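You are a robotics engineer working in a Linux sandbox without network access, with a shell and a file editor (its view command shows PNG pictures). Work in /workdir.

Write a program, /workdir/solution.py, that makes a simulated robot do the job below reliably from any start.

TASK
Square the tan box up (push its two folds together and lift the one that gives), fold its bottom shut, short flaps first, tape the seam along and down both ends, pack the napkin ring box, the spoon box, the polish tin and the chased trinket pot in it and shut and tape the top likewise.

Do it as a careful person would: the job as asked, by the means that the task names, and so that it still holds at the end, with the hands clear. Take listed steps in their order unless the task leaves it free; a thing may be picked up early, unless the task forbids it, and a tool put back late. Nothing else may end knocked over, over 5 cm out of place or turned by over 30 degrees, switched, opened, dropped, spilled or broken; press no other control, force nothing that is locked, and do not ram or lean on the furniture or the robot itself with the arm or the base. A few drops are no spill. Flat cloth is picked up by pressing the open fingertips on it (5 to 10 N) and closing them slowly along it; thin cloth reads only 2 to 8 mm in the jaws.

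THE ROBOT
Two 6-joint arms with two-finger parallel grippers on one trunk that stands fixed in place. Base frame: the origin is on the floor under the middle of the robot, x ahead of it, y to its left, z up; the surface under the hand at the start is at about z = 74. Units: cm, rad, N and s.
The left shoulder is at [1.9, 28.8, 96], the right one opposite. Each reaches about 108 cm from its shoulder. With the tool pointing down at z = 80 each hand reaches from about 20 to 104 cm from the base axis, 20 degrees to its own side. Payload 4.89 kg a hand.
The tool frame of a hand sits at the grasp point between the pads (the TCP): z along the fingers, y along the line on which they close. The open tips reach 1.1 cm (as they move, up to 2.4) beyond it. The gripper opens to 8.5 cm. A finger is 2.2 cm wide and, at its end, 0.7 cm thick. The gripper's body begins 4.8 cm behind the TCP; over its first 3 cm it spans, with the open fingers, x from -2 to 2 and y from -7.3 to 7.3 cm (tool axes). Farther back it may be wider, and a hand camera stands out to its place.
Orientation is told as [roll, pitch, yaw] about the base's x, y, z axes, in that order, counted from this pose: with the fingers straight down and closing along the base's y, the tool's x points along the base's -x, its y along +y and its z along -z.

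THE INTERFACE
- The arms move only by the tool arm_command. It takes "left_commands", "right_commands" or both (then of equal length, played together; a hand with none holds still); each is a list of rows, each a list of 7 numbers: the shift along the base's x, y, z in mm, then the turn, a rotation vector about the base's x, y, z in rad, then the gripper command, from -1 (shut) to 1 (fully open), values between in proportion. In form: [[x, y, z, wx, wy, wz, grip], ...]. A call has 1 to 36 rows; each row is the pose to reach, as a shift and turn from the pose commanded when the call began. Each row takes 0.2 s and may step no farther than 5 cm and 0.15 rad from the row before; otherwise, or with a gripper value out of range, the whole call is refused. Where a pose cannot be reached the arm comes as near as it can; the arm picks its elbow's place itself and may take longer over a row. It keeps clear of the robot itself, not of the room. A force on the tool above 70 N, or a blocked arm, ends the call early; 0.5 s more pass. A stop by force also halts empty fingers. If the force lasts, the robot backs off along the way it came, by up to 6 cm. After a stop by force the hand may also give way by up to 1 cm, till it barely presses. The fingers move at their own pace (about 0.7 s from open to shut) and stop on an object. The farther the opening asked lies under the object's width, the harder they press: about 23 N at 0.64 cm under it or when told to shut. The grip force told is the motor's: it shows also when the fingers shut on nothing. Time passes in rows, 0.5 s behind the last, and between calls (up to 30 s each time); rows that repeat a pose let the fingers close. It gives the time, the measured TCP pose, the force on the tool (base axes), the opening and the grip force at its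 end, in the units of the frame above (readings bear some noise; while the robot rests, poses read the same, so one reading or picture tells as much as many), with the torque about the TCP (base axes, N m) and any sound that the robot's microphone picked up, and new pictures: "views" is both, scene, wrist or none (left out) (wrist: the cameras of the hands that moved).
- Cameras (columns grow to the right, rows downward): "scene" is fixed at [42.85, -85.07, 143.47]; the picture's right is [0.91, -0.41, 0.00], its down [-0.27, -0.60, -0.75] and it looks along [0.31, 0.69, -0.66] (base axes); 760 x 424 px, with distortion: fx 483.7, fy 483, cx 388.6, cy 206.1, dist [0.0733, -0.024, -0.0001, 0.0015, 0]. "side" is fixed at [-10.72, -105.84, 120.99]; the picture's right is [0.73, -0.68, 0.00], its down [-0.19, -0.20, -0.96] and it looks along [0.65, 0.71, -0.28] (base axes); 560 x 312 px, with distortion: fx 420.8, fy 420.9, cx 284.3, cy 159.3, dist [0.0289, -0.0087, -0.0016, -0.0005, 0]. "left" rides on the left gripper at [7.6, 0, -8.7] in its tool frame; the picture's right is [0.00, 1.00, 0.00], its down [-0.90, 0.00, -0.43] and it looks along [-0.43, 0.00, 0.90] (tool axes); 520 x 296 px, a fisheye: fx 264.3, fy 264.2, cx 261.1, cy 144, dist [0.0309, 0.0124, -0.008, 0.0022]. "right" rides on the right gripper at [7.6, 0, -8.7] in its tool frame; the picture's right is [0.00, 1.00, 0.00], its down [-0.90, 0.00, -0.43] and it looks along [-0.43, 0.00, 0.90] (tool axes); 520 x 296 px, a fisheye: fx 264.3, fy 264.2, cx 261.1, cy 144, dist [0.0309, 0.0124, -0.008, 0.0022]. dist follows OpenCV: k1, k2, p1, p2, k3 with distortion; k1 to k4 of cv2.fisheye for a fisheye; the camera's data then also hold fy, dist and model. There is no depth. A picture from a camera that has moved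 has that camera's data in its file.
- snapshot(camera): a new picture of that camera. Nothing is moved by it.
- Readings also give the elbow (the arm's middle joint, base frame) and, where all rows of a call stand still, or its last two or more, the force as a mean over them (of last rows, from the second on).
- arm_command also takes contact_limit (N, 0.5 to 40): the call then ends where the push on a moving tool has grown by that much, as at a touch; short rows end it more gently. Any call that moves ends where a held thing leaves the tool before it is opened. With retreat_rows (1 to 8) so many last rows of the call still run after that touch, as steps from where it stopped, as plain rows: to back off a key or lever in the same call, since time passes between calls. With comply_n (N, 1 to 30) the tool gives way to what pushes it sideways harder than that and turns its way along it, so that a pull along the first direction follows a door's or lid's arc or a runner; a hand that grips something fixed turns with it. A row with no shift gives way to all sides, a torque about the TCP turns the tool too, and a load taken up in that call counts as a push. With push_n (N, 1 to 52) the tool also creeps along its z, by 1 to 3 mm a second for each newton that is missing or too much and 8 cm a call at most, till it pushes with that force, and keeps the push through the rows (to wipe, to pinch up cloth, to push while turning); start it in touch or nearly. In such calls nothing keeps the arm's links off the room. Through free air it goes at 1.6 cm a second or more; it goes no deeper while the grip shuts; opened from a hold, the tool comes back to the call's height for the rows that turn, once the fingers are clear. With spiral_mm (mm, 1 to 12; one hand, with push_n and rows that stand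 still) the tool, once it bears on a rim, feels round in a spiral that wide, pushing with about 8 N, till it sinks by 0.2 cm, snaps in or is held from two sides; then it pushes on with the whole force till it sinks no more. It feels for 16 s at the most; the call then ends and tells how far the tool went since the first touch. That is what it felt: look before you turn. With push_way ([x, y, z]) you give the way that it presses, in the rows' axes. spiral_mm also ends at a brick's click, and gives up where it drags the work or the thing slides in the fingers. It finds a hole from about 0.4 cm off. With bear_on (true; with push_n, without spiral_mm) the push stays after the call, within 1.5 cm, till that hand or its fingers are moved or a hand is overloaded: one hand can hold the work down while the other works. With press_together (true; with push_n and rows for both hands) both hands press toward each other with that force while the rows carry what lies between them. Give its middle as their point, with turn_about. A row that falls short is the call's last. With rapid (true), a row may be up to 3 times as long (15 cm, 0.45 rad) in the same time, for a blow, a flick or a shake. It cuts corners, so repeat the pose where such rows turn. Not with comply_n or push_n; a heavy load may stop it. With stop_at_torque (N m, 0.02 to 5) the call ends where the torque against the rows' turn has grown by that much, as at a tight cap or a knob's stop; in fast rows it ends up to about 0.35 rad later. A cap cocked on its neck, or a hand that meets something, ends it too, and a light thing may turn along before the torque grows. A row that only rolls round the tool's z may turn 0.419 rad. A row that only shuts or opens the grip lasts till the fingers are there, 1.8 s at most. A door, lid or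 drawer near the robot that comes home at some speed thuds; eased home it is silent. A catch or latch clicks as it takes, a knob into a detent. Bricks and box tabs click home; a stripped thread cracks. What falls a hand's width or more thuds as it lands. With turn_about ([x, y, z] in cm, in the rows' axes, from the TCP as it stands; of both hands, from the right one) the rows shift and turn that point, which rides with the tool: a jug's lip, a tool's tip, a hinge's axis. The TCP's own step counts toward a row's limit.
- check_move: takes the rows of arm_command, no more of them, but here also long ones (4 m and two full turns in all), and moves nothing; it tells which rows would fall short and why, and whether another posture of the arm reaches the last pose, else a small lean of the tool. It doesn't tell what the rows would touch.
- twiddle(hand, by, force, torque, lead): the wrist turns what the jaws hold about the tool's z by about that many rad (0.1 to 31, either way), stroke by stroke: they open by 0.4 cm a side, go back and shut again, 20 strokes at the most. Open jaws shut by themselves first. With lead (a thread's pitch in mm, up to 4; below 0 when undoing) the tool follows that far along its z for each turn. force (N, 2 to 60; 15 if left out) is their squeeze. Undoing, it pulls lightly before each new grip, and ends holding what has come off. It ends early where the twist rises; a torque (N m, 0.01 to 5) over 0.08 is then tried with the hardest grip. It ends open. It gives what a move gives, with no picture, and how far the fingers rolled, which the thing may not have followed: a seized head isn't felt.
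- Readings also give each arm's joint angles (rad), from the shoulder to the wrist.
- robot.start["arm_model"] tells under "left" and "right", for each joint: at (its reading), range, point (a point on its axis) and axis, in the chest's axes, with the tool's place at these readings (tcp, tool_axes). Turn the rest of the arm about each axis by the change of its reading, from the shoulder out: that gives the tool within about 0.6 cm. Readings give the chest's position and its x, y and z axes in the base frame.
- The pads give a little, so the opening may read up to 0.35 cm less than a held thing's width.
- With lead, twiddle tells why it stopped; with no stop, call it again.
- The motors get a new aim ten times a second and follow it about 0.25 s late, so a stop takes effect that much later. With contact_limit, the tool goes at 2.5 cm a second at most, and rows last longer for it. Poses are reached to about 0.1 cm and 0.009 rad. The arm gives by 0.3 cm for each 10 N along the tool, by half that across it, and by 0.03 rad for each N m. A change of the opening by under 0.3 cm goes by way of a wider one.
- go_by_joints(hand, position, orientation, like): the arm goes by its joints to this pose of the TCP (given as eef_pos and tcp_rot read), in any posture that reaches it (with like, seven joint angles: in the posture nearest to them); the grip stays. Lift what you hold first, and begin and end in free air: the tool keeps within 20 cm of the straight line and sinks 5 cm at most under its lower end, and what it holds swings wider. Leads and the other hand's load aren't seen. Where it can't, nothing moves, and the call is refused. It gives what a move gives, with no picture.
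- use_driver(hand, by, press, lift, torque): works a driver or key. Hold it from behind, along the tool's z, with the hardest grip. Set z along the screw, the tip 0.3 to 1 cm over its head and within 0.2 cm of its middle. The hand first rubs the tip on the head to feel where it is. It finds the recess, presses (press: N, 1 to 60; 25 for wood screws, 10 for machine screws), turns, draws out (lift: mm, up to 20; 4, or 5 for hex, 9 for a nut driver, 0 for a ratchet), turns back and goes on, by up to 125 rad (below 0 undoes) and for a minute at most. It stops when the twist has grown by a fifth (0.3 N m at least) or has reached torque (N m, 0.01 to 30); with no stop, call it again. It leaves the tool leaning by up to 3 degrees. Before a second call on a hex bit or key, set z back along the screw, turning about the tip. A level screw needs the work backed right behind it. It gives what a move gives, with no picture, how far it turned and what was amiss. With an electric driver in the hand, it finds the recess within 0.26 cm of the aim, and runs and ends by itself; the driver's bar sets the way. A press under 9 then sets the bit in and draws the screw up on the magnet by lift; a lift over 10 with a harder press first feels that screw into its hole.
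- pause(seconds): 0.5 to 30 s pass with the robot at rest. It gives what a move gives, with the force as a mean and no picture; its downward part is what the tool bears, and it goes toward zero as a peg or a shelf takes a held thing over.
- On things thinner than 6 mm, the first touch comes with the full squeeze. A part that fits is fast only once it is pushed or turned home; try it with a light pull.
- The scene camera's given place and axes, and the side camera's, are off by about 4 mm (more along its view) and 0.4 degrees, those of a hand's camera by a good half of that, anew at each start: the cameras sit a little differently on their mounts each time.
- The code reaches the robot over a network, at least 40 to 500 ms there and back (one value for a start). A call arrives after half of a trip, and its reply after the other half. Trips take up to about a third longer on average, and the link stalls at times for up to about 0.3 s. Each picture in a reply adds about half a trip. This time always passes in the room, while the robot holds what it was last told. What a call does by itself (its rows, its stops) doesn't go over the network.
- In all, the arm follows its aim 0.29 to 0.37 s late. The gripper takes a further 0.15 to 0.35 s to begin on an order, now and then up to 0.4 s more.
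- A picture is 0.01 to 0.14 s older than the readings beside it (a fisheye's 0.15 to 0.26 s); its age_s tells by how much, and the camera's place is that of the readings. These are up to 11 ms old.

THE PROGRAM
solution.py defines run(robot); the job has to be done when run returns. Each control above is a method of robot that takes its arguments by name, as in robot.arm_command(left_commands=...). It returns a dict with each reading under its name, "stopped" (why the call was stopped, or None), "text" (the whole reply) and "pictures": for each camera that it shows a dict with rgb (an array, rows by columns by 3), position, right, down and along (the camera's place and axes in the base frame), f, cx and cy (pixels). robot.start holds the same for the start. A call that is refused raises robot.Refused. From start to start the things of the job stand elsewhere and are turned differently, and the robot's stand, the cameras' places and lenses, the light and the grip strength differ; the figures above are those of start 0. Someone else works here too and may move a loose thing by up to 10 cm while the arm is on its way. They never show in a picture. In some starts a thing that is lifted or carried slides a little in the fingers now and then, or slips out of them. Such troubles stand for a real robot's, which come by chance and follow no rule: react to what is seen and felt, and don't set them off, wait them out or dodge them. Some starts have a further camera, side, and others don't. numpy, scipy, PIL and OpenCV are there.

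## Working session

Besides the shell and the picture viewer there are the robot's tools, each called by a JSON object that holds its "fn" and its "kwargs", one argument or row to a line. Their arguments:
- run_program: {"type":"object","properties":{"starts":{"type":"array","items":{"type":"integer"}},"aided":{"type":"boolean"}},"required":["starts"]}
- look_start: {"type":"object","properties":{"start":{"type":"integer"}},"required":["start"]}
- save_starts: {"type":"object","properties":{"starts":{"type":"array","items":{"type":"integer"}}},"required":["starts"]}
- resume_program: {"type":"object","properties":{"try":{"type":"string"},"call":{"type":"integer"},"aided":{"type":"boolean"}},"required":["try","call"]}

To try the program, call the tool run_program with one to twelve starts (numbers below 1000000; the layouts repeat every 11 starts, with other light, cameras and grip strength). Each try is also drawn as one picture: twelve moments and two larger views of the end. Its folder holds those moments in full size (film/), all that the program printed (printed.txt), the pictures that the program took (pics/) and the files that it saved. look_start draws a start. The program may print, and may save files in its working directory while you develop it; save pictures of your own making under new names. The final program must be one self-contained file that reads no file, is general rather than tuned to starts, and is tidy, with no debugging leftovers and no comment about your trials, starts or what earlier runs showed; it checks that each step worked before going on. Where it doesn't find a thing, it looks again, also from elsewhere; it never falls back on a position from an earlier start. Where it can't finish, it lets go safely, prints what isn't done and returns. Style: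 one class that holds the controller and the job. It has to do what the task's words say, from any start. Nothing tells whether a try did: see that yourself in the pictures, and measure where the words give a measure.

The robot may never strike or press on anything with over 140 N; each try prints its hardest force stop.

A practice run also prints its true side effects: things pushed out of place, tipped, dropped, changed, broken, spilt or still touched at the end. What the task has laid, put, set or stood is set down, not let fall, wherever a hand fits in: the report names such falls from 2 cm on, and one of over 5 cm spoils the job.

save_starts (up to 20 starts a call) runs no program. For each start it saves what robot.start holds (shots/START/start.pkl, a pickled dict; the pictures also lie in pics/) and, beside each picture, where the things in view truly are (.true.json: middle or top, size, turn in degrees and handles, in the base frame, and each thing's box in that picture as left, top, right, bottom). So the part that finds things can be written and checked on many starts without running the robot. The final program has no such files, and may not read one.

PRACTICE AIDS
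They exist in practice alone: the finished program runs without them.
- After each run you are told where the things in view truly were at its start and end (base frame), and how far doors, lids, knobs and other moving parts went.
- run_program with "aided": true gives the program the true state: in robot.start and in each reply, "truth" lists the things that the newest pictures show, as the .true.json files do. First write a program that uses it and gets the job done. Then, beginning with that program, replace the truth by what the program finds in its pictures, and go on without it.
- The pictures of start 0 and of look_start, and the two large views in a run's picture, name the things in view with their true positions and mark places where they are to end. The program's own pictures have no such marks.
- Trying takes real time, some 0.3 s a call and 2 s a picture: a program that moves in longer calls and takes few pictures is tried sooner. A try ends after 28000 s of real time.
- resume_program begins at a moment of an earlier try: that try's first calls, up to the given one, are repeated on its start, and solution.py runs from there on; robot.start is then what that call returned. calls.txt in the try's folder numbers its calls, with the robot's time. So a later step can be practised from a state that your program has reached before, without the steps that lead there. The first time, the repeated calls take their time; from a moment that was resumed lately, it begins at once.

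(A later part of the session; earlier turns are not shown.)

```bash
cd /workdir && sed -n 1275,1630p solution.py
```

```text
        """Slides a gun that cannot be gripped toward free room, with the shut fingertips on its roll."""
        def cost(shift):
            room = sum(min(clearance(rim + shift * part, solids), 1) for part in (0.25, 0.5, 1))
            return np.linalg.norm(spot + shift - point(self.bench + RIGHTING_PLACE)) - 5 * room

        def free(pose):
            return has_room(RIGHT, [shifted(pose, above), pose, shifted(pose, best)], solids, 0.5)

        rim, solids = skin(self.shape[GUN], 2.0), faces(self.others(GUN))
        spot = point(lying_gun([GUN_ROLL], self.place[GUN])[0], 2 * GUN_HEIGHT)
        above = Z * (rim[:, 2].max() + 1.5 - spot[2])
        best = min((turn(Z, yaw) @ X * 12 for yaw in range(0, 360, 15)), key=cost)
        leans = product(range(0, 51, 10), (0, 30, -30, 60, -60, 90, -90))
        start = next(filter(free, (touching(facing(yaw, pitch), 0, spot) for pitch, yaw in leans)), None)
        if start is None:
            raise RuntimeError("there is no way to take the tape gun")
        self.lost.add(GUN)
        self.travel({RIGHT: shifted(start, above)}, hold=1)
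        if self.move({RIGHT: shifted(start, -Z * 2)}, step=0.4, touch=4):
            self.bear([RIGHT], 10)
            self.move({RIGHT: shifted(self.aim[RIGHT], best)}, step=0.5, touch=20)
        self.find_gun()

    def right_gun(self, path):
        """Takes a fallen gun along a righting path, and lets it settle flat."""
        self.lost.add(GUN)
        try:
            self.move(*({RIGHT: shifted(pose, Z * 3.5, 0)} for pose in path), step=2)
            self.move({RIGHT: path[-1]._replace(gap=0)}, step=0.4, touch=8)
        finally:
            self.let_go_of_gun(-self.aim[RIGHT].axes[:, 2])
        self.find_gun()

    def let_go_of_gun(self, away):
        self.move({RIGHT: self.aim[RIGHT]._replace(gap=min(self.measured(RIGHT).gap + 3, OPEN))}, hold=2)
        self.move({RIGHT: within_reach(RIGHT, shifted(self.aim[RIGHT], away * 10))}, step=2.5, hold=2)

    def take_gun(self):
        """Takes the gun by its handle, after a last look from close by. One that lies badly is righted first."""
        def plan():
            pose = self.handle_pose()
            return [pose] if pose else self.righting_path()

        for _ in range(8):
            if not plan():
                self.slide_gun()
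                continue
            planned = plan()[0]
            self.travel({RIGHT: shifted(planned, Z * 10, max(planned.gap, 7))}, hold=2)
            if not self.see_gun(self.look(RIGHT)):
                self.find_gun()
                continue
            pose, *onward = plan() or [None]
            if pose is None or np.linalg.norm(pose.at - planned.at) > 2 or sweep(RIGHT, planned, pose)[1] > 20:
                continue
            self.move({RIGHT: shifted(pose, Z * 4.5)})
            if self.move({RIGHT: pose}, step=0.5, touch=6):
                continue
            self.move({RIGHT: pose._replace(gap=0)}, hold=3)
            self.grip, gap = GUN_GRIP, self.measured(RIGHT).gap
            if onward and gap > 1.7:
                self.right_gun([pose, *onward])
            elif 1.7 < gap < 2.8 and self.see_grip([0.3, 0.2, 0.3, 0]):
                self.held[RIGHT] = GUN
                return
            else:
                self.move({RIGHT: pose}, hold=1)
        raise RuntimeError("the fingers miss the tape gun")

    def carry_gun(self, goal):
        """Takes the gun to a pose, close above the table, and turns it over well clear of the box."""
        now = self.aim[RIGHT]
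        aside = self.upright_gun(point(self.bench - Y * 38))
        ways = [{RIGHT: self.gun_above(now, 5)}]
        for start, end in ((now, aside), (aside, goal)):
            between, angle = sweep(RIGHT, start, end)
            count = int(max(angle / 7.5, np.linalg.norm((end.at - start.at)[:2]) / 3)) + 2
            ways += [{RIGHT: self.gun_above(between(part), 5)} for part in np.linspace(0, 1, count)[1:]]
        self.move(*ways, step=3.5, hold=2)
        self.check_hold()

    def put_gun_back(self):
        """Lays the gun where it was found, if the right hand holds it."""
        if RIGHT not in self.held:
            return
        if self.aim[RIGHT].at[2] > TABLE + 18:
            height = np.vstack(self.shape[BOX])[:, 2].max() - TABLE + 4
            past = self.upright_gun(point(self.in_box(0, -HALF_LONG - 6)))
            self.move(*({RIGHT: self.gun_above(pose, height)} for pose in (self.aim[RIGHT], past)), step=3.5)
        home = self.gun_home
        poses = [self.gun_pose(point(home, GUN_HEIGHT), turn(Z, home[2] + skew)) for skew in GUN_SKEWS]
        pose = next((pose for pose in poses if reaches(RIGHT, pose)), poses[0])
        self.carry_gun(pose)
        self.move({RIGHT: shifted(pose, Z * 1.5)}, step=2)
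        self.move({RIGHT: pose}, step=0.4, touch=8)
        del self.held[RIGHT]
        self.note(GUN, home)
        self.let_go_of_gun(Z)

    def return_gun(self):
        """Sees that the gun lies where it was found, and fetches it if it has slid or fallen on the way there."""
        for _ in range(4):
            self.find_gun()
            off = self.place[GUN] - self.gun_home
            if np.hypot(*off[:2]) < 2.5 and cos(off[2]) > cos(15) and not off[3]:
                return
            self.take_gun()
            self.put_gun_back()
            self.find_box()
        raise RuntimeError("the tape gun is not back in its place")

    def on_seam(self, run, down=0.0):
        """The point that far along the seam from the middle of the box, and that far under it."""
        return point(self.in_box(0, run), self.rim + 0.05 - down)

    def seam_normal(self, slope):
        """The way out of the card under the tape; the slope is -90 on the first end, 0 on top and 90 on the last."""
        return Z * cos(slope) + turn(Z, self.place[BOX][2]) @ Y * sin(slope)

    def rolling_gun(self, spot, slope, lean, force):
        """The pose that presses the roller on a spot with a force, as the arm and the grip give."""
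        normal, lever = self.seam_normal(slope), spot - self.upright_gun(spot, lean).at
        give = GIVE * normal + GUN_TWIST * np.cross(np.cross(lever, normal), lever)
        return self.upright_gun(spot + self.roller_offset + normal * ROLLER_RADIUS - force * give, lean)

    def roller_force(self):
        return np.linalg.norm(self.force(RIGHT) - self.gun_weight)

    def roll_to(self, spot, slope, lean):
        """Rolls the tape on up to a spot, and corrects the roller's offset by the force that is felt there."""
        normal, force = self.seam_normal(slope), {0: 8.5, 90: 6}.get(abs(slope), 5)
        for _ in range(6):
            self.move({RIGHT: self.rolling_gun(spot, slope, lean, force)}, step=0.6, hold=2)
            self.check_hold()
            felt = self.roller_force()
            if felt > 2:
                break
            self.roller_offset -= normal * 0.25
        if not 2 < felt < 24:
            raise RuntimeError("the roller does not run on the box")
        error = (self.aim[RIGHT].at - self.rolling_gun(spot, slope, lean, felt).at) @ normal
        self.roller_offset += normal * np.clip(0.7 * error, 0 if slope % 90 else -0.3, 0.4)

    def begin_strip(self):
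        """Brings the gun to the box, and rolls the tape up the first end and over a third of the seam."""
        self.carry_gun(self.upright_gun(self.on_seam(-HALF_LONG - 4, FIRST_TAIL)))
        self.move({RIGHT: self.upright_gun(self.on_seam(-HALF_LONG - 2, FIRST_TAIL))}, step=2, hold=3)
        self.gun_weight, self.roller_offset = self.force(RIGHT), np.zeros(3)
        if not self.see_grip([0.4, 0.2, 0, 3]) or self.gun_weight[2] > -2:
            raise RuntimeError("the tape gun has slid in the fingers")
        for down in (FIRST_TAIL, FIRST_TAIL, 3, 0.6):
            self.roll_to(self.on_seam(-HALF_LONG, down), -90, 0)
        for run, slope in ((0.15, -65), (0.35, -40), (0.65, -20), (1.2, 0)):
            self.roll_to(self.on_seam(run - HALF_LONG), slope, 0)
        for run, lean in ((-8.5, 3), (-6, 8), (-3, 15)):
            self.roll_to(self.on_seam(run), 0, lean)

    def finish_strip(self):
        """Rolls the tape over the rest of the seam and down the last end, and tilts the gun until its blade cuts."""
        for run in (-3, 0, 3.5, 7, 10.3):
            self.roll_to(self.on_seam(run), 0, 15 + (run + 3) * 3.2)
        edge = [(self.on_seam(HALF_LONG + 0.5 * sin(slope), 0.3 * sin(slope)), slope, 60 + slope / 18, force)
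                for slope, force in ((20, 4), (40, 2), (60, 1), (80, 1))]
        edge.append((self.on_seam(HALF_LONG + 0.4, 1.2), 90, 65, 1))
        self.move(*({RIGHT: self.rolling_gun(*station)} for station in edge), step=0.4)
        for down in (1.7, 3.3, LAST_TAIL):
            self.roll_to(self.on_seam(HALF_LONG, down), 90, 65)
        self.heard = ""
        for lean in (55, 46, 40, 36, 32, 28):
            self.roll_to(self.on_seam(HALF_LONG, LAST_TAIL), 90, lean)
            if self.heard.rfind("snap") > self.heard.rfind("rip") or self.roller_force() > 14:
                break
        self.move({RIGHT: shifted(self.aim[RIGHT], self.seam_normal(90) * 2.5)},
                  {RIGHT: self.upright_gun(self.on_seam(HALF_LONG + 2.5, -3), 10)}, step=1.5)

    def lay_tape(self):
        """Lays one strip while the left hand holds the flaps shut: astride the seam at first, then beside it."""
        place = self.place[BOX]
        across, along, _ = turn(Z, place[2]).T
        astride = touching(facing(place[2] - 90, 45), 6.5, self.on_seam(7))
        beside = touching(facing(place[2] - 156, 50), 0, self.on_seam(0) + across * 5.8)
        self.travel({LEFT: shifted(astride, Z * 7)})
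        self.move({LEFT: astride}, step=0.8)
        self.press({LEFT: astride}, 25)
        self.take_gun()
        self.bear([LEFT], 25)
        self.begin_strip()
        self.follow([shifted(astride, Z * 0.2, OPEN), shifted(astride, Z * 5, OPEN)], step=1)
        self.follow([shifted(beside, Z * 5 + along * 3), shifted(beside, Z)])
        self.press({LEFT: beside}, 25)
        self.finish_strip()
        self.bottom_shut = True
        self.note(BOX, [*place[:3], 0, 90, 90, 90, 90])
        self.follow([shifted(beside, Z * 3)], step=1)

    def check_tape(self):
        """Looks at the seam and at both ends of the box."""
        place = self.place[BOX]
        way = {LEFT: lookout(point(self.in_box(0, 30), 42), place[2] - 90, 16),
               RIGHT: lookout(point(self.in_box(-19, -27), 42), place[2] + 55, 18)}
        self.travel(way, hold=2)
        views = self.look(*way)
        tails = [block([0], [side * (HALF_LONG + CARD / 2)], self.rim - np.arange(1, 5, 0.5)) for side in (1, -1)]
        seam = block([0], np.arange(-10, 11), [self.rim + CARD / 2])
        seen = [[sample(view, view.colours["orange"], line) for line in placed([seam, tail], place)]
                for view, tail in zip(views, tails)]
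        if np.maximum(seen[0][0], seen[1][0]).mean() < 0.85 or min(tail.mean() for _, tail in seen) < 0.6:
            raise RuntimeError("the tape does not cover the seam and both ends")

    def tape(self):
        self.set_box(TAPING_PLACE)
        self.lay_tape()
        self.attempt(self.put_gun_back)
        self.find_box()
        self.check_tape()

    # Packing

    def in_box(self, across, along, yaw=0.0):
        """The place at an offset from the middle of the box."""
        place = self.place[BOX]
        return np.array([*placed([X * across + Y * along], place)[0][:2], place[2] + yaw])

    def berth(self, name):
        """An item's place in the box, moved along if another lies in its way, and the hand's poses that lead there.

        The hand is nearly as wide as the box, so it leans to set an item down beside a wall.
        """
        across, own, yaw = BERTH[name]
        rim, solids = skin(item_parts(name), 2.0), self.obstacles(name, self.place[BOX])
        lean = turn(turn(Z, self.place[BOX][2]) @ Y, -15 if across > 0 else 21)
        choices = []
        for along in own + np.array([0, 0.7, -0.7, 1.4, -1.4, 2.1, -2.1, 3, -3]):
            place = self.in_box(across, along, yaw)
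            upright = self.grip_pose(name, place, 0, PACKING_PITCH[name], 0)
            edge = point(self.in_box(across - np.sign(across) * SIZE[name][1] / 2, along), FLOOR)
            leaning = Pose(edge + lean @ (upright.at - edge), lean @ upright.axes, 0)
            choices.append((place, self.approach(place, leaning)))
        for place, path in choices:
            if clearance(self.standing([rim], place)[0], solids) > -0.2 and has_room(LEFT, path, solids, -0.2):
                return place, path
        return choices[0]

    def stow(self, name, place, pose):
        """Sets an item down in the box, farther along if it lands on a neighbour that lies close behind it."""
        onward = turn(Z, self.place[BOX][2]) @ Y * 0.7
        behind = self.standing([skin(item_parts(name), 2.0)], place - 3 * onward)[0]
        nudges = 2 if clearance(behind, faces(self.others(name, BOX))) < 0.1 else 0
        while not self.lower(pose) and nudges:
            place, pose, nudges = place + onward, shifted(pose, onward), nudges - 1
            self.follow([shifted(self.aim[LEFT], Z), shifted(self.aim[LEFT], Z + onward)], step=0.3, touch=6)
        self.let_go_of_item(place)

    def pack(self, name):
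        """Carries an item in over the box's end and sets it down. One that fell in is taken out and packed anew."""
        for _ in range(3):
            if self.pick(name, True):
                break
            self.park(name)
        else:
            raise RuntimeError(f"there is no room to take the {name}")
        place, (entry, *path, pose) = self.berth(name)
        gate = shifted(entry, point(self.in_box(0, HALF_LONG + 9)) - point(entry.at))
        self.move(self.lifted({LEFT: self.aim[LEFT]}), {LEFT: gate}, {LEFT: entry}, step=3.5, hold=1)
        self.check_hold()
        self.settle(LEFT)
        if self.follow(path, step=0.5, spin=3, touch=10) and self.aim[LEFT].at[2] > pose.at[2] + 4.5:
            raise RuntimeError(f"the {name} does not go into the box")
        self.stow(name, place, pose)
        self.find_item(name)
        if not self.inside(self.place[name]):
            raise RuntimeError(f"the {name} is not in the box")
        self.packed.append(name)
        self.find_box()

    # The job

    def steps(self):
        closing = [("fold the short flaps of the {}", self.fold_short_flaps),
                   ("fold the long flaps of the {}", self.fold_long_flaps),
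                   ("tape the {}", self.tape),
                   ("put the tape gun back after the {}", self.return_gun)]
        return [("find the things", self.survey),
                ("make room", self.clear_bench),
                ("open the carton", self.open_carton),
                ("square the carton up", self.square_carton),
                ("stand it bottom up", partial(self.tip_box, HIGH_RIM)),
                *((text.format("bottom"), step) for text, step in closing),
                ("lay the box on its side", partial(self.tip_box, None)),
                ("stand it top up", partial(self.tip_box, LOW_RIM)),
                *((f"pack the {name}", partial(self.pack, name)) for name in BERTH),
                *((text.format("top"), step) for text, step in closing)]

    def back_off(self):
        """Takes the hands off the work, puts down what they hold and takes them up and out of the way."""
        self.settle(*SIDE)
        self.check_hold()
        self.put_gun_back()
        for hand in SIDE:
            pose = self.aim[hand]
            if pose.at[2] < self.ceiling():
                away = Z if self.inside(pose.at) else -pose.axes[:, 2]
                self.move({hand: within_reach(hand, shifted(pose, away * 4))}, step=1)
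        if LEFT in self.held:
            self.put_aside()
        self.travel(overviews(LEFT, RIGHT)[0], step=2.5)

    def take_stock(self):
        """Finds the box again, and whatever has slipped out of the fingers."""
        if self.bench is None:
            return
        if self.rim or self.place[BOX][3] > FLAT:
            self.find_box()
        for name in sorted(self.lost):
            if name == GUN:
                self.find_gun()
            else:
                self.find_item(name)

    def attempt(self, step):
        for tries in range(5):
            try:
                if tries:
                    self.back_off()
                    self.take_stock()
                return step()
            except (RuntimeError, self.robot.Refused) as trouble:
                self.troubles += 1
                if tries == 4 or self.troubles > 12:
                    raise
                print(f"Trying again, because {trouble}.")

    def give_up(self):
        """Lets go safely, as far as the arms can."""
        for _ in range(3):
            try:
                return self.back_off()
            except (RuntimeError, self.robot.Refused) as trouble:
                print(f"While letting go: {trouble}.")

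    def run(self):
        steps = self.steps()
        while steps:
            try:
                self.attempt(steps[0][1])
            except (RuntimeError, self.robot.Refused) as trouble:
                self.give_up()
                print(f"Stopped, because {trouble}. Not done: {', '.join(text for text, _ in steps)}.")
                return
            steps.pop(0)
        print("The box is packed, and taped at the bottom and the top.")


def run(robot):
    Packer(robot).run()
```

```bash
cd /workdir && cp solution.py dev/final_064.py && rm -rf dev/src_064 && cp -r src dev/src_064
```

```text
(no output)
```

{"fn": "run_program", "kwargs": {
  "starts": [122,123,124,125,126,127,128,129,130,131,132],
  "aided": false
}}

```text
start 122: the program ran to its end; ended at 934 s after 374 calls; force stops 0; side effects: none; picture: runs/064_start122/film.png
truly, at the start (base frame, cm): tan box middle [83.5, -14.6, 74.2], turned -118.0 degrees; napkin ring box middle [99.3, 14.8, 76.2], turned -109.0 degrees; tan box inside top [79.1, -12.3, 81.8], turned -118.0 degrees; spoon box middle [87.9, 10.0, 75.3], turned 91.0 degrees; polish tin middle [73.2, 10.1, 75.5], turned -179.0 degrees; chased trinket pot middle [69.4, 23.0, 75.9], turned -63.0 degrees; tan box right bottom flap middle [66.8, -26.7, 74.4], turned to -0.0 degrees (shut 90.0, open 0.0); tan box back bottom flap middle [68.2, -23.4, 75.1], turned to 0.0 degrees (shut 90.0, open 0.0); tan box right wall middle [74.8, -31.0, 74.4], turned to 2.0 degrees (shut 90.0, open 0.0); tan box back wall middle [76.4, -27.8, 75.1], turned to 178.0 degrees (shut 90.0, open 0.0); tan box front bottom flap middle [75.2, -10.2, 74.2], turned to 0.0 degrees (shut 90.0, open 0.0); tan box right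 top flap middle [82.7, -35.2, 74.4], turned to -0.0 degrees (shut 90.0, open 0.0); tan box back top flap middle [84.7, -32.3, 75.1], turned to 0.0 degrees (shut 90.0, open 0.0); tan box left bottom flap middle [77.2, -7.3, 74.8], turned to 0.0 degrees (shut 90.0, open 0.0); tan box left wall middle [85.2, -11.5, 74.8], turned to 2.0 degrees (shut 90.0, open 0.0)
truly, at the end (base frame, cm): tan box middle [78.2, -4.6, 79.7], turned -37.0 degrees; napkin ring box middle [70.5, -13.5, 76.9], turned -37.0 degrees; tan box inside top [73.6, -10.7, 74.8], turned -37.0 degrees; spoon box middle [77.4, -9.6, 76.0], turned 140.0 degrees; polish tin middle [68.5, -4.3, 76.2], turned -35.0 degrees; chased trinket pot middle [77.9, -17.4, 76.6], turned -102.0 degrees; tan box left top flap middle [67.7, -6.3, 84.9], turned to 90.0 degrees (shut 90.0, open 0.0); tan box left wall middle [64.6, -4.1, 79.7], turned to 89.5 degrees (shut 90.0, open 0.0); tan box front top flap middle [75.9, -7.6, 85.3], turned to 90.3 degrees (shut 90.0, open 0.0); tan box back top flap middle [71.3, -13.9, 85.3], turned to 90.2 degrees (shut 90.0, open 0.0); tan box back wall middle [69.1, -17.0, 79.7], turned to 90.5 degrees (shut 90.0, open 0.0); tan box right top flap middle [79.5, -15.2, 84.9], turned to 90.0 degrees (shut 90.0, open 0.0); tan box left bottom flap middle [67.7, -6.3, 74.5], turned to 89.7 degrees (shut 90.0, open 0.0); tan box front bottom flap middle [75.9, -7.6, 74.2], turned to 90.0 degrees (shut 90.0, open 0.0); tan box back bottom flap middle [71.3, -13.9, 74.2], turned to 90.0 degrees (shut 90.0, open 0.0); tan box right wall middle [82.6, -17.5, 79.7], turned to 89.5 degrees (shut 90.0, open 0.0)
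truly, parts that move: tan box right bottom flap turns from 90 (shut) to 0 (open) degrees: -0 at the start, -0 to 168 on the way, 89.7 at the end; tan box back bottom flap turns from 90 (shut) to 0 (open) degrees: 0 at the start, 0 to 90.8 on the way, 90 at the end; tan box right wall turns from 90 (shut) to 0 (open) degrees: 2 at the start, 2 to 135 on the way, 89.5 at the end; tan box back wall turns from 90 (shut) to 0 (open) degrees: 178 at the start, 45 to 178 on the way, 90.5 at the end; tan box front bottom flap turns from 90 (shut) to 0 (open) degrees: 0 at the start, -0.1 to 90.7 on the way, 90 at the end; tan box right top flap turns from 90 (shut) to 0 (open) degrees: -0 at the start, -0 to 146 on the way, 90 at the end; tan box back top flap turns from 90 (shut) to 0 (open) degrees: 0 at the start, 0 to 90.3 on the way, 90.2 at the end; tan box left bottom flap turns from 90 (shut) to 0 (open) degrees: 0 at the start, 0 to 148.8 on the way, 89.7 at the end
The box is packed, and taped at the bottom and the top.

start 123: the program ran to its end; ended at 1010 s after 375 calls; force stops 0; side effects: none; picture: runs/064_start123/film.png
truly, at the start (base frame, cm): tan box middle [76.2, -15.9, 74.2], turned -63.0 degrees; napkin ring box middle [97.4, 17.2, 76.2], turned -14.0 degrees; tan box inside top [71.8, -18.2, 81.8], turned -63.0 degrees; spoon box middle [77.5, 10.2, 75.3], turned 76.0 degrees; polish tin middle [80.0, 22.8, 75.5], turned -150.0 degrees; chased trinket pot middle [64.7, 12.9, 75.9], turned 100.0 degrees; tan box front bottom flap middle [67.9, -20.2, 74.2], turned to 0.0 degrees (shut 90.0, open 0.0); tan box left bottom flap middle [66.6, -16.9, 74.8], turned to 0.0 degrees (shut 90.0, open 0.0); tan box back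 bottom flap middle [74.8, -33.5, 75.1], turned to 0.0 degrees (shut 90.0, open 0.0); tan box right bottom flap middle [76.8, -36.5, 74.4], turned to -0.0 degrees (shut 90.0, open 0.0); tan box left wall middle [74.6, -12.8, 74.8], turned to 2.0 degrees (shut 90.0, open 0.0); tan box back wall middle [83.1, -29.2, 75.1], turned to 178.0 degrees (shut 90.0, open 0.0); tan box left top flap middle [82.6, -8.7, 74.8], turned to 0.0 degrees (shut 90.0, open 0.0); tan box front top flap middle [84.6, -11.6, 74.2], turned to 0.0 degrees (shut 90.0, open 0.0); tan box back top flap middle [91.5, -24.9, 75.1], turned to 0.0 degrees (shut 90.0, open 0.0); blue tape gun middle [83.6, -48.0, 76.9], turned 3.0 degrees
truly, at the end (base frame, cm): tan box middle [77.7, -4.7, 79.7], turned -39.0 degrees; napkin ring box middle [69.6, -13.5, 76.9], turned -39.0 degrees; tan box inside top [72.9, -10.7, 74.8], turned -39.0 degrees; spoon box middle [76.9, -10.1, 76.0], turned -40.0 degrees; polish tin middle [68.3, -4.3, 76.2], turned -10.0 degrees; chased trinket pot middle [77.1, -18.1, 76.6], turned 74.0 degrees; tan box left top flap middle [67.2, -6.1, 84.9], turned to 90.6 degrees (shut 90.0, open 0.0); tan box left wall middle [64.2, -3.7, 79.7], turned to 89.1 degrees (shut 90.0, open 0.0); tan box front top flap middle [75.3, -7.7, 85.3], turned to 90.3 degrees (shut 90.0, open 0.0); tan box back top flap middle [70.6, -13.8, 85.3], turned to 90.2 degrees (shut 90.0, open 0.0); tan box back wall middle [68.2, -16.8, 79.7], turned to 90.9 degrees (shut 90.0, open 0.0); tan box right top flap middle [78.7, -15.4, 84.9], turned to 90.3 degrees (shut 90.0, open 0.0); tan box left bottom flap middle [67.2, -6.1, 74.5], turned to 89.7 degrees (shut 90.0, open 0.0); tan box front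 bottom flap middle [75.3, -7.7, 74.2], turned to 90.0 degrees (shut 90.0, open 0.0); tan box back bottom flap middle [70.6, -13.8, 74.2], turned to 90.0 degrees (shut 90.0, open 0.0)
truly, parts that move: tan box front bottom flap turns from 90 (shut) to 0 (open) degrees: 0 at the start, -0.1 to 90.7 on the way, 90 at the end; tan box left bottom flap turns from 90 (shut) to 0 (open) degrees: 0 at the start, 0 to 162.9 on the way, 89.7 at the end; tan box back bottom flap turns from 90 (shut) to 0 (open) degrees: 0 at the start, 0 to 90.6 on the way, 90 at the end; tan box right bottom flap turns from 90 (shut) to 0 (open) degrees: -0 at the start, -0 to 150.9 on the way, 89.7 at the end; tan box left wall turns from 90 (shut) to 0 (open) degrees: 2 at the start, 2 to 135 on the way, 89.1 at the end; tan box back wall turns from 90 (shut) to 0 (open) degrees: 178 at the start, 45 to 178 on the way, 90.9 at the end; tan box left top flap turns from 90 (shut) to 0 (open) degrees: 0 at the start, 0 to 150.7 on the way, 90.6 at the end; tan box front top flap turns from 90 (shut) to 0 (open) degrees: 0 at the start, 0 to 90.4 on the way, 90.3 at the end
The box is packed, and taped at the bottom and the top.

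start 124: the program ran to its end; ended at 864 s after 348 calls; force stops 0; side effects: none; picture: runs/064_start124/film.png
truly, at the start (base frame, cm): tan box middle [87.5, -9.2, 74.2], turned -122.0 degrees; napkin ring box middle [81.2, 19.5, 76.2], turned 54.0 degrees; tan box inside top [83.3, -6.5, 81.8], turned -122.0 degrees; spoon box middle [91.8, 17.1, 75.3], turned -88.0 degrees; polish tin middle [68.7, 10.0, 75.5], turned -118.0 degrees; chased trinket pot middle [68.4, 20.8, 75.9], turned -155.0 degrees; tan box right bottom flap middle [70.0, -20.0, 74.4], turned to -0.0 degrees (shut 90.0, open 0.0); tan box right wall middle [77.6, -24.8, 74.4], turned to 2.0 degrees (shut 90.0, open 0.0); tan box back bottom flap middle [71.6, -16.9, 75.1], turned to 0.0 degrees (shut 90.0, open 0.0); tan box back wall middle [79.5, -21.9, 75.1], turned to 178.0 degrees (shut 90.0, open 0.0); tan box right top flap middle [85.2, -29.6, 74.4], turned to -0.0 degrees (shut 90.0, open 0.0); tan box back top flap middle [87.4, -26.9, 75.1], turned to 0.0 degrees (shut 90.0, open 0.0); blue tape gun middle [88.6, -49.4, 76.9], turned 36.0 degrees; tan box front bottom flap middle [79.5, -4.2, 74.2], turned to 0.0 degrees (shut 90.0, open 0.0); tan box left bottom flap middle [81.7, -1.4, 74.8], turned to 0.0 degrees (shut 90.0, open 0.0); tan box left wall middle [89.4, -6.2, 74.8], turned to 2.0 degrees (shut 90.0, open 0.0)
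truly, at the end (base frame, cm): tan box middle [79.0, -4.8, 79.7], turned -38.0 degrees; napkin ring box middle [71.5, -13.1, 76.9], turned 141.0 degrees; tan box inside top [74.2, -10.8, 74.8], turned -38.0 degrees; spoon box middle [77.5, -9.5, 76.0], turned -41.0 degrees; polish tin middle [69.9, -4.4, 76.2], turned 24.0 degrees; chased trinket pot middle [78.5, -18.2, 76.6], turned 165.0 degrees; tan box left top flap middle [68.6, -6.3, 84.9], turned to 90.4 degrees (shut 90.0, open 0.0); tan box left wall middle [65.5, -4.0, 79.7], turned to 88.7 degrees (shut 90.0, open 0.0); tan box front top flap middle [76.6, -7.8, 85.3], turned to 90.3 degrees (shut 90.0, open 0.0); tan box back top flap middle [72.1, -14.1, 85.3], turned to 90.2 degrees (shut 90.0, open 0.0); tan box back wall middle [69.7, -17.1, 79.7], turned to 91.3 degrees (shut 90.0, open 0.0); tan box right top flap middle [80.1, -15.5, 84.9], turned to 90.2 degrees (shut 90.0, open 0.0); tan box left bottom flap middle [68.6, -6.3, 74.5], turned to 89.7 degrees (shut 90.0, open 0.0); tan box front bottom flap middle [76.6, -7.8, 74.2], turned to 90.0 degrees (shut 90.0, open 0.0); tan box back bottom flap middle [72.1, -14.1, 74.2], turned to 90.0 degrees (shut 90.0, open 0.0); tan box right wall middle [83.2, -17.8, 79.7], turned to 88.7 degrees (shut 90.0, open 0.0)
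truly, parts that move: tan box right bottom flap turns from 90 (shut) to 0 (open) degrees: -0 at the start, -0 to 165.1 on the way, 89.7 at the end; tan box right wall turns from 90 (shut) to 0 (open) degrees: 2 at the start, 2 to 135 on the way, 88.7 at the end; tan box back bottom flap turns from 90 (shut) to 0 (open) degrees: 0 at the start, 0 to 90.6 on the way, 90 at the end; tan box back wall turns from 90 (shut) to 0 (open) degrees: 178 at the start, 45 to 178 on the way, 91.3 at the end; tan box right top flap turns from 90 (shut) to 0 (open) degrees: -0 at the start, -0 to 146.2 on the way, 90.2 at the end; tan box back top flap turns from 90 (shut) to 0 (open) degrees: 0 at the start, -0.2 to 90.4 on the way, 90.2 at the end; tan box front bottom flap turns from 90 (shut) to 0 (open) degrees: 0 at the start, -0.1 to 90.5 on the way, 90 at the end; tan box left bottom flap turns from 90 (shut) to 0 (open) degrees: 0 at the start, 0 to 151.9 on the way, 89.7 at the end
The box is packed, and taped at the bottom and the top.

start 125: the program ran to its end; ended at 983 s after 359 calls; force stops 0; side effects: none; picture: runs/064_start125/film.png
truly, at the start (base frame, cm): tan box middle [82.6, -3.9, 74.2], turned -107.0 degrees; napkin ring box middle [77.7, 18.2, 76.2], turned -89.0 degrees; tan box inside top [77.9, -2.5, 81.8], turned -107.0 degrees; spoon box middle [65.4, 17.3, 75.3], turned 19.0 degrees; polish tin middle [65.0, 3.7, 75.5], turned -10.0 degrees; chased trinket pot middle [71.6, 30.6, 75.9], turned 97.0 degrees; tan box back bottom flap middle [69.3, -15.5, 75.1], turned to 0.0 degrees (shut 90.0, open 0.0); tan box right bottom flap middle [68.6, -19.0, 74.4], turned to -0.0 degrees (shut 90.0, open 0.0); tan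 box back wall middle [78.3, -18.3, 75.1], turned to 178.0 degrees (shut 90.0, open 0.0); tan box right wall middle [77.2, -21.7, 74.4], turned to 2.0 degrees (shut 90.0, open 0.0); tan box front bottom flap middle [73.7, -1.2, 74.2], turned to 0.0 degrees (shut 90.0, open 0.0); tan box right top flap middle [85.8, -24.3, 74.4], turned to -0.0 degrees (shut 90.0, open 0.0); tan box back top flap middle [87.2, -21.0, 75.1], turned to 0.0 degrees (shut 90.0, open 0.0); tan box left bottom flap middle [75.1, 2.0, 74.8], turned to 0.0 degrees (shut 90.0, open 0.0); tan box left wall middle [83.7, -0.6, 74.8], turned to 2.0 degrees (shut 90.0, open 0.0); tan box front top flap middle [91.6, -6.7, 74.2], turned to 0.0 degrees (shut 90.0, open 0.0)
truly, at the end (base frame, cm): tan box middle [78.0, -5.0, 79.7], turned -39.0 degrees; napkin ring box middle [70.5, -14.0, 76.9], turned 141.0 degrees; tan box inside top [73.2, -11.0, 74.8], turned -39.0 degrees; spoon box middle [76.3, -9.2, 76.0], turned -41.0 degrees; polish tin middle [68.5, -4.2, 76.2], turned 148.0 degrees; chased trinket pot middle [77.1, -18.1, 76.6], turned 59.0 degrees; tan box left top flap middle [67.3, -6.3, 84.9], turned to 90.0 degrees (shut 90.0, open 0.0); tan box left wall middle [64.4, -3.8, 79.7], turned to 91.1 degrees (shut 90.0, open 0.0); tan box back top flap middle [70.5, -13.8, 85.3], turned to 90.1 degrees (shut 90.0, open 0.0); tan box front top flap middle [75.6, -8.0, 85.3], turned to 90.3 degrees (shut 90.0, open 0.0); tan box back wall middle [68.1, -16.7, 79.7], turned to 88.9 degrees (shut 90.0, open 0.0); tan box right top flap middle [78.8, -15.5, 84.9], turned to 90.0 degrees (shut 90.0, open 0.0); tan box left bottom flap middle [67.3, -6.3, 74.5], turned to 89.7 degrees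 (shut 90.0, open 0.0); tan box back bottom flap middle [70.5, -13.8, 74.2], turned to 90.0 degrees (shut 90.0, open 0.0); tan box front bottom flap middle [75.6, -8.0, 74.2], turned to 90.0 degrees (shut 90.0, open 0.0); tan box right wall middle [81.7, -18.0, 79.7], turned to 91.1 degrees (shut 90.0, open 0.0)
truly, parts that move: tan box back bottom flap turns from 90 (shut) to 0 (open) degrees: 0 at the start, 0 to 90.6 on the way, 90 at the end; tan box right bottom flap turns from 90 (shut) to 0 (open) degrees: -0 at the start, -0 to 160.1 on the way, 89.7 at the end; tan box back wall turns from 90 (shut) to 0 (open) degrees: 178 at the start, 45 to 178 on the way, 88.9 at the end; tan box right wall turns from 90 (shut) to 0 (open) degrees: 2 at the start, 2 to 135 on the way, 91.1 at the end; tan box front bottom flap turns from 90 (shut) to 0 (open) degrees: 0 at the start, -0.1 to 90.6 on the way, 90 at the end; tan box right top flap turns from 90 (shut) to 0 (open) degrees: -0 at the start, -0 to 146.4 on the way, 90 at the end; tan box back top flap turns from 90 (shut) to 0 (open) degrees: 0 at the start, -0.8 to 90.3 on the way, 90.1 at the end; tan box left bottom flap turns from 90 (shut) to 0 (open) degrees: 0 at the start, 0 to 160.5 on the way, 89.7 at the end
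The box is packed, and taped at the bottom and the top.

start 126: the program ran to its end; ended at 1066 s after 378 calls; force stops 0; side effects: none; picture: runs/064_start126/film.png
truly, at the start (base frame, cm): tan box middle [73.5, -18.4, 74.2], turned -36.0 degrees; napkin ring box middle [94.5, 5.4, 76.2], turned 108.0 degrees; tan box inside top [70.6, -22.4, 81.8], turned -36.0 degrees; spoon box middle [79.8, 11.0, 75.3], turned -86.0 degrees; polish tin middle [61.4, -1.9, 75.5], turned 3.0 degrees; chased trinket pot middle [71.0, 13.1, 75.9], turned 80.0 degrees; tan box left bottom flap middle [65.4, -23.6, 74.8], turned to 0.0 degrees (shut 90.0, open 0.0); tan box front bottom flap middle [68.0, -26.0, 74.2], turned to 0.0 degrees (shut 90.0, open 0.0); tan box back bottom flap middle [80.1, -34.8, 75.1], turned to 0.0 degrees (shut 90.0, open 0.0); tan box left wall middle [70.7, -16.3, 74.8], turned to 2.0 degrees (shut 90.0, open 0.0); tan box right bottom flap middle [83.2, -36.5, 74.4], turned to -0.0 degrees (shut 90.0, open 0.0); tan box back wall middle [85.7, -27.2, 75.1], turned to 178.0 degrees (shut 90.0, open 0.0); tan box left top flap middle [76.0, -9.0, 74.8], turned to 0.0 degrees (shut 90.0, open 0.0); tan box front top flap middle [79.1, -10.8, 74.2], turned to 0.0 degrees (shut 90.0, open 0.0); blue tape gun middle [86.5, -51.8, 76.9], turned 19.0 degrees; tan box back top flap middle [91.2, -19.6, 75.1], turned to 0.0 degrees (shut 90.0, open 0.0)
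truly, at the end (base frame, cm): tan box middle [77.6, -5.3, 79.7], turned -38.0 degrees; napkin ring box middle [70.5, -14.2, 76.9], turned 141.0 degrees; tan box inside top [72.8, -11.3, 74.8], turned -38.0 degrees; spoon box middle [77.1, -10.5, 76.0], turned -43.0 degrees; polish tin middle [68.8, -5.2, 76.2], turned 145.0 degrees; chased trinket pot middle [77.1, -18.4, 76.6], turned 59.0 degrees; tan box left top flap middle [67.1, -6.8, 84.9], turned to 90.4 degrees (shut 90.0, open 0.0); tan box left wall middle [64.1, -4.5, 79.7], turned to 89.1 degrees (shut 90.0, open 0.0); tan box front top flap middle [75.2, -8.3, 85.3], turned to 90.3 degrees (shut 90.0, open 0.0); tan box back top flap middle [70.6, -14.5, 85.3], turned to 90.2 degrees (shut 90.0, open 0.0); tan box back wall middle [68.2, -17.5, 79.7], turned to 90.9 degrees (shut 90.0, open 0.0); tan box right top flap middle [78.6, -16.0, 84.9], turned to 90.3 degrees (shut 90.0, open 0.0); tan box left bottom flap middle [67.1, -6.8, 74.5], turned to 89.7 degrees (shut 90.0, open 0.0); tan box front bottom flap middle [75.2, -8.3, 74.2], turned to 90.0 degrees (shut 90.0, open 0.0); tan box back bottom flap middle [70.6, -14.5, 74.2], turned to 90.0 degrees (shut 90.0, open 0.0); tan box right wall middle [81.6, -18.4, 79.7], turned to 89.1 degrees (shut 90.0, open 0.0)
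truly, parts that move: tan box left bottom flap turns from 90 (shut) to 0 (open) degrees: 0 at the start, 0 to 161.7 on the way, 89.7 at the end; tan box front bottom flap turns from 90 (shut) to 0 (open) degrees: 0 at the start, -0.1 to 90.7 on the way, 90 at the end; tan box back bottom flap turns from 90 (shut) to 0 (open) degrees: 0 at the start, 0 to 90.6 on the way, 90 at the end; tan box left wall turns from 90 (shut) to 0 (open) degrees: 2 at the start, 2 to 135 on the way, 89.1 at the end; tan box right bottom flap turns from 90 (shut) to 0 (open) degrees: -0 at the start, -0 to 153.9 on the way, 89.7 at the end; tan box back wall turns from 90 (shut) to 0 (open) degrees: 178 at the start, 45 to 178 on the way, 90.9 at the end; tan box left top flap turns from 90 (shut) to 0 (open) degrees: 0 at the start, 0 to 148.5 on the way, 90.4 at the end; tan box front top flap turns from 90 (shut) to 0 (open) degrees: 0 at the start, -0.2 to 90.3 on the way, 90.3 at the end
The box is packed, and taped at the bottom and the top.

start 127: the program ran to its end; ended at 950 s after 358 calls; force stops 0; side effects: none; picture: runs/064_start127/film.png
truly, at the start (base frame, cm): tan box middle [79.0, -7.2, 74.2], turned -78.0 degrees; napkin ring box middle [100.4, 13.7, 76.2], turned 139.0 degrees; tan box inside top [74.2, -8.2, 81.8], turned -78.0 degrees; spoon box middle [81.7, 13.2, 75.3], turned -80.0 degrees; polish tin middle [71.9, 16.9, 75.5], turned 34.0 degrees; chased trinket pot middle [63.8, 26.3, 75.9], turned 91.0 degrees; tan box back bottom flap middle [72.9, -23.8, 75.1], turned to 0.0 degrees (shut 90.0, open 0.0); tan box right bottom flap middle [74.0, -27.2, 74.4], turned to -0.0 degrees (shut 90.0, open 0.0); blue tape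 gun middle [81.8, -40.9, 76.9], turned 17.0 degrees; tan box back wall middle [82.1, -21.9, 75.1], turned to 178.0 degrees (shut 90.0, open 0.0); tan box right wall middle [82.9, -25.3, 74.4], turned to 2.0 degrees (shut 90.0, open 0.0); tan box front bottom flap middle [69.8, -9.1, 74.2], turned to 0.0 degrees (shut 90.0, open 0.0); tan box right top flap middle [91.6, -23.4, 74.4], turned to -0.0 degrees (shut 90.0, open 0.0); tan box back top flap middle [91.3, -19.9, 75.1], turned to 0.0 degrees (shut 90.0, open 0.0); tan box left bottom flap middle [69.5, -5.6, 74.8], turned to 0.0 degrees (shut 90.0, open 0.0); tan box left wall middle [78.3, -3.8, 74.8], turned to 2.0 degrees (shut 90.0, open 0.0)
truly, at the end (base frame, cm): tan box middle [78.0, -1.1, 79.7], turned -37.0 degrees; napkin ring box middle [70.3, -9.5, 76.9], turned 143.0 degrees; tan box inside top [73.4, -7.2, 74.8], turned -37.0 degrees; spoon box middle [77.1, -6.0, 76.0], turned -41.0 degrees; polish tin middle [68.9, -1.0, 76.2], turned 178.0 degrees; chased trinket pot middle [77.2, -13.5, 76.6], turned 50.0 degrees; tan box left top flap middle [67.3, -2.8, 84.9], turned to 90.0 degrees (shut 90.0, open 0.0); tan box left wall middle [64.3, -0.4, 79.7], turned to 91.3 degrees (shut 90.0, open 0.0); tan box back top flap middle [70.8, -10.1, 85.3], turned to 90.2 degrees (shut 90.0, open 0.0); tan box front top flap middle [75.7, -4.1, 85.3], turned to 90.3 degrees (shut 90.0, open 0.0); tan box back wall middle [68.5, -13.1, 79.7], turned to 88.7 degrees (shut 90.0, open 0.0); tan box right top flap middle [79.2, -11.5, 84.9], turned to 90.0 degrees (shut 90.0, open 0.0); tan box left bottom flap middle [67.3, -2.8, 74.5], turned to 89.7 degrees (shut 90.0, open 0.0); tan box back bottom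 flap middle [70.8, -10.1, 74.2], turned to 90.0 degrees (shut 90.0, open 0.0); tan box front bottom flap middle [75.7, -4.1, 74.2], turned to 90.0 degrees (shut 90.0, open 0.0); tan box right wall middle [82.2, -13.9, 79.7], turned to 91.3 degrees (shut 90.0, open 0.0)
truly, parts that move: tan box back bottom flap turns from 90 (shut) to 0 (open) degrees: 0 at the start, 0 to 90.5 on the way, 90 at the end; tan box right bottom flap turns from 90 (shut) to 0 (open) degrees: -0 at the start, -0 to 168.4 on the way, 89.7 at the end; tan box back wall turns from 90 (shut) to 0 (open) degrees: 178 at the start, 45 to 178 on the way, 88.7 at the end; tan box right wall turns from 90 (shut) to 0 (open) degrees: 2 at the start, 2 to 135 on the way, 91.3 at the end; tan box front bottom flap turns from 90 (shut) to 0 (open) degrees: 0 at the start, -0.1 to 90.8 on the way, 90 at the end; tan box right top flap turns from 90 (shut) to 0 (open) degrees: -0 at the start, -0 to 146.1 on the way, 90 at the end; tan box back top flap turns from 90 (shut) to 0 (open) degrees: 0 at the start, 0 to 90.3 on the way, 90.2 at the end; tan box left bottom flap turns from 90 (shut) to 0 (open) degrees: 0 at the start, 0 to 151.3 on the way, 89.7 at the end
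The box is packed, and taped at the bottom and the top.

start 128: the program ran to its end; ended at 897 s after 342 calls; force stops 0; side effects: none; picture: runs/064_start128/film.png
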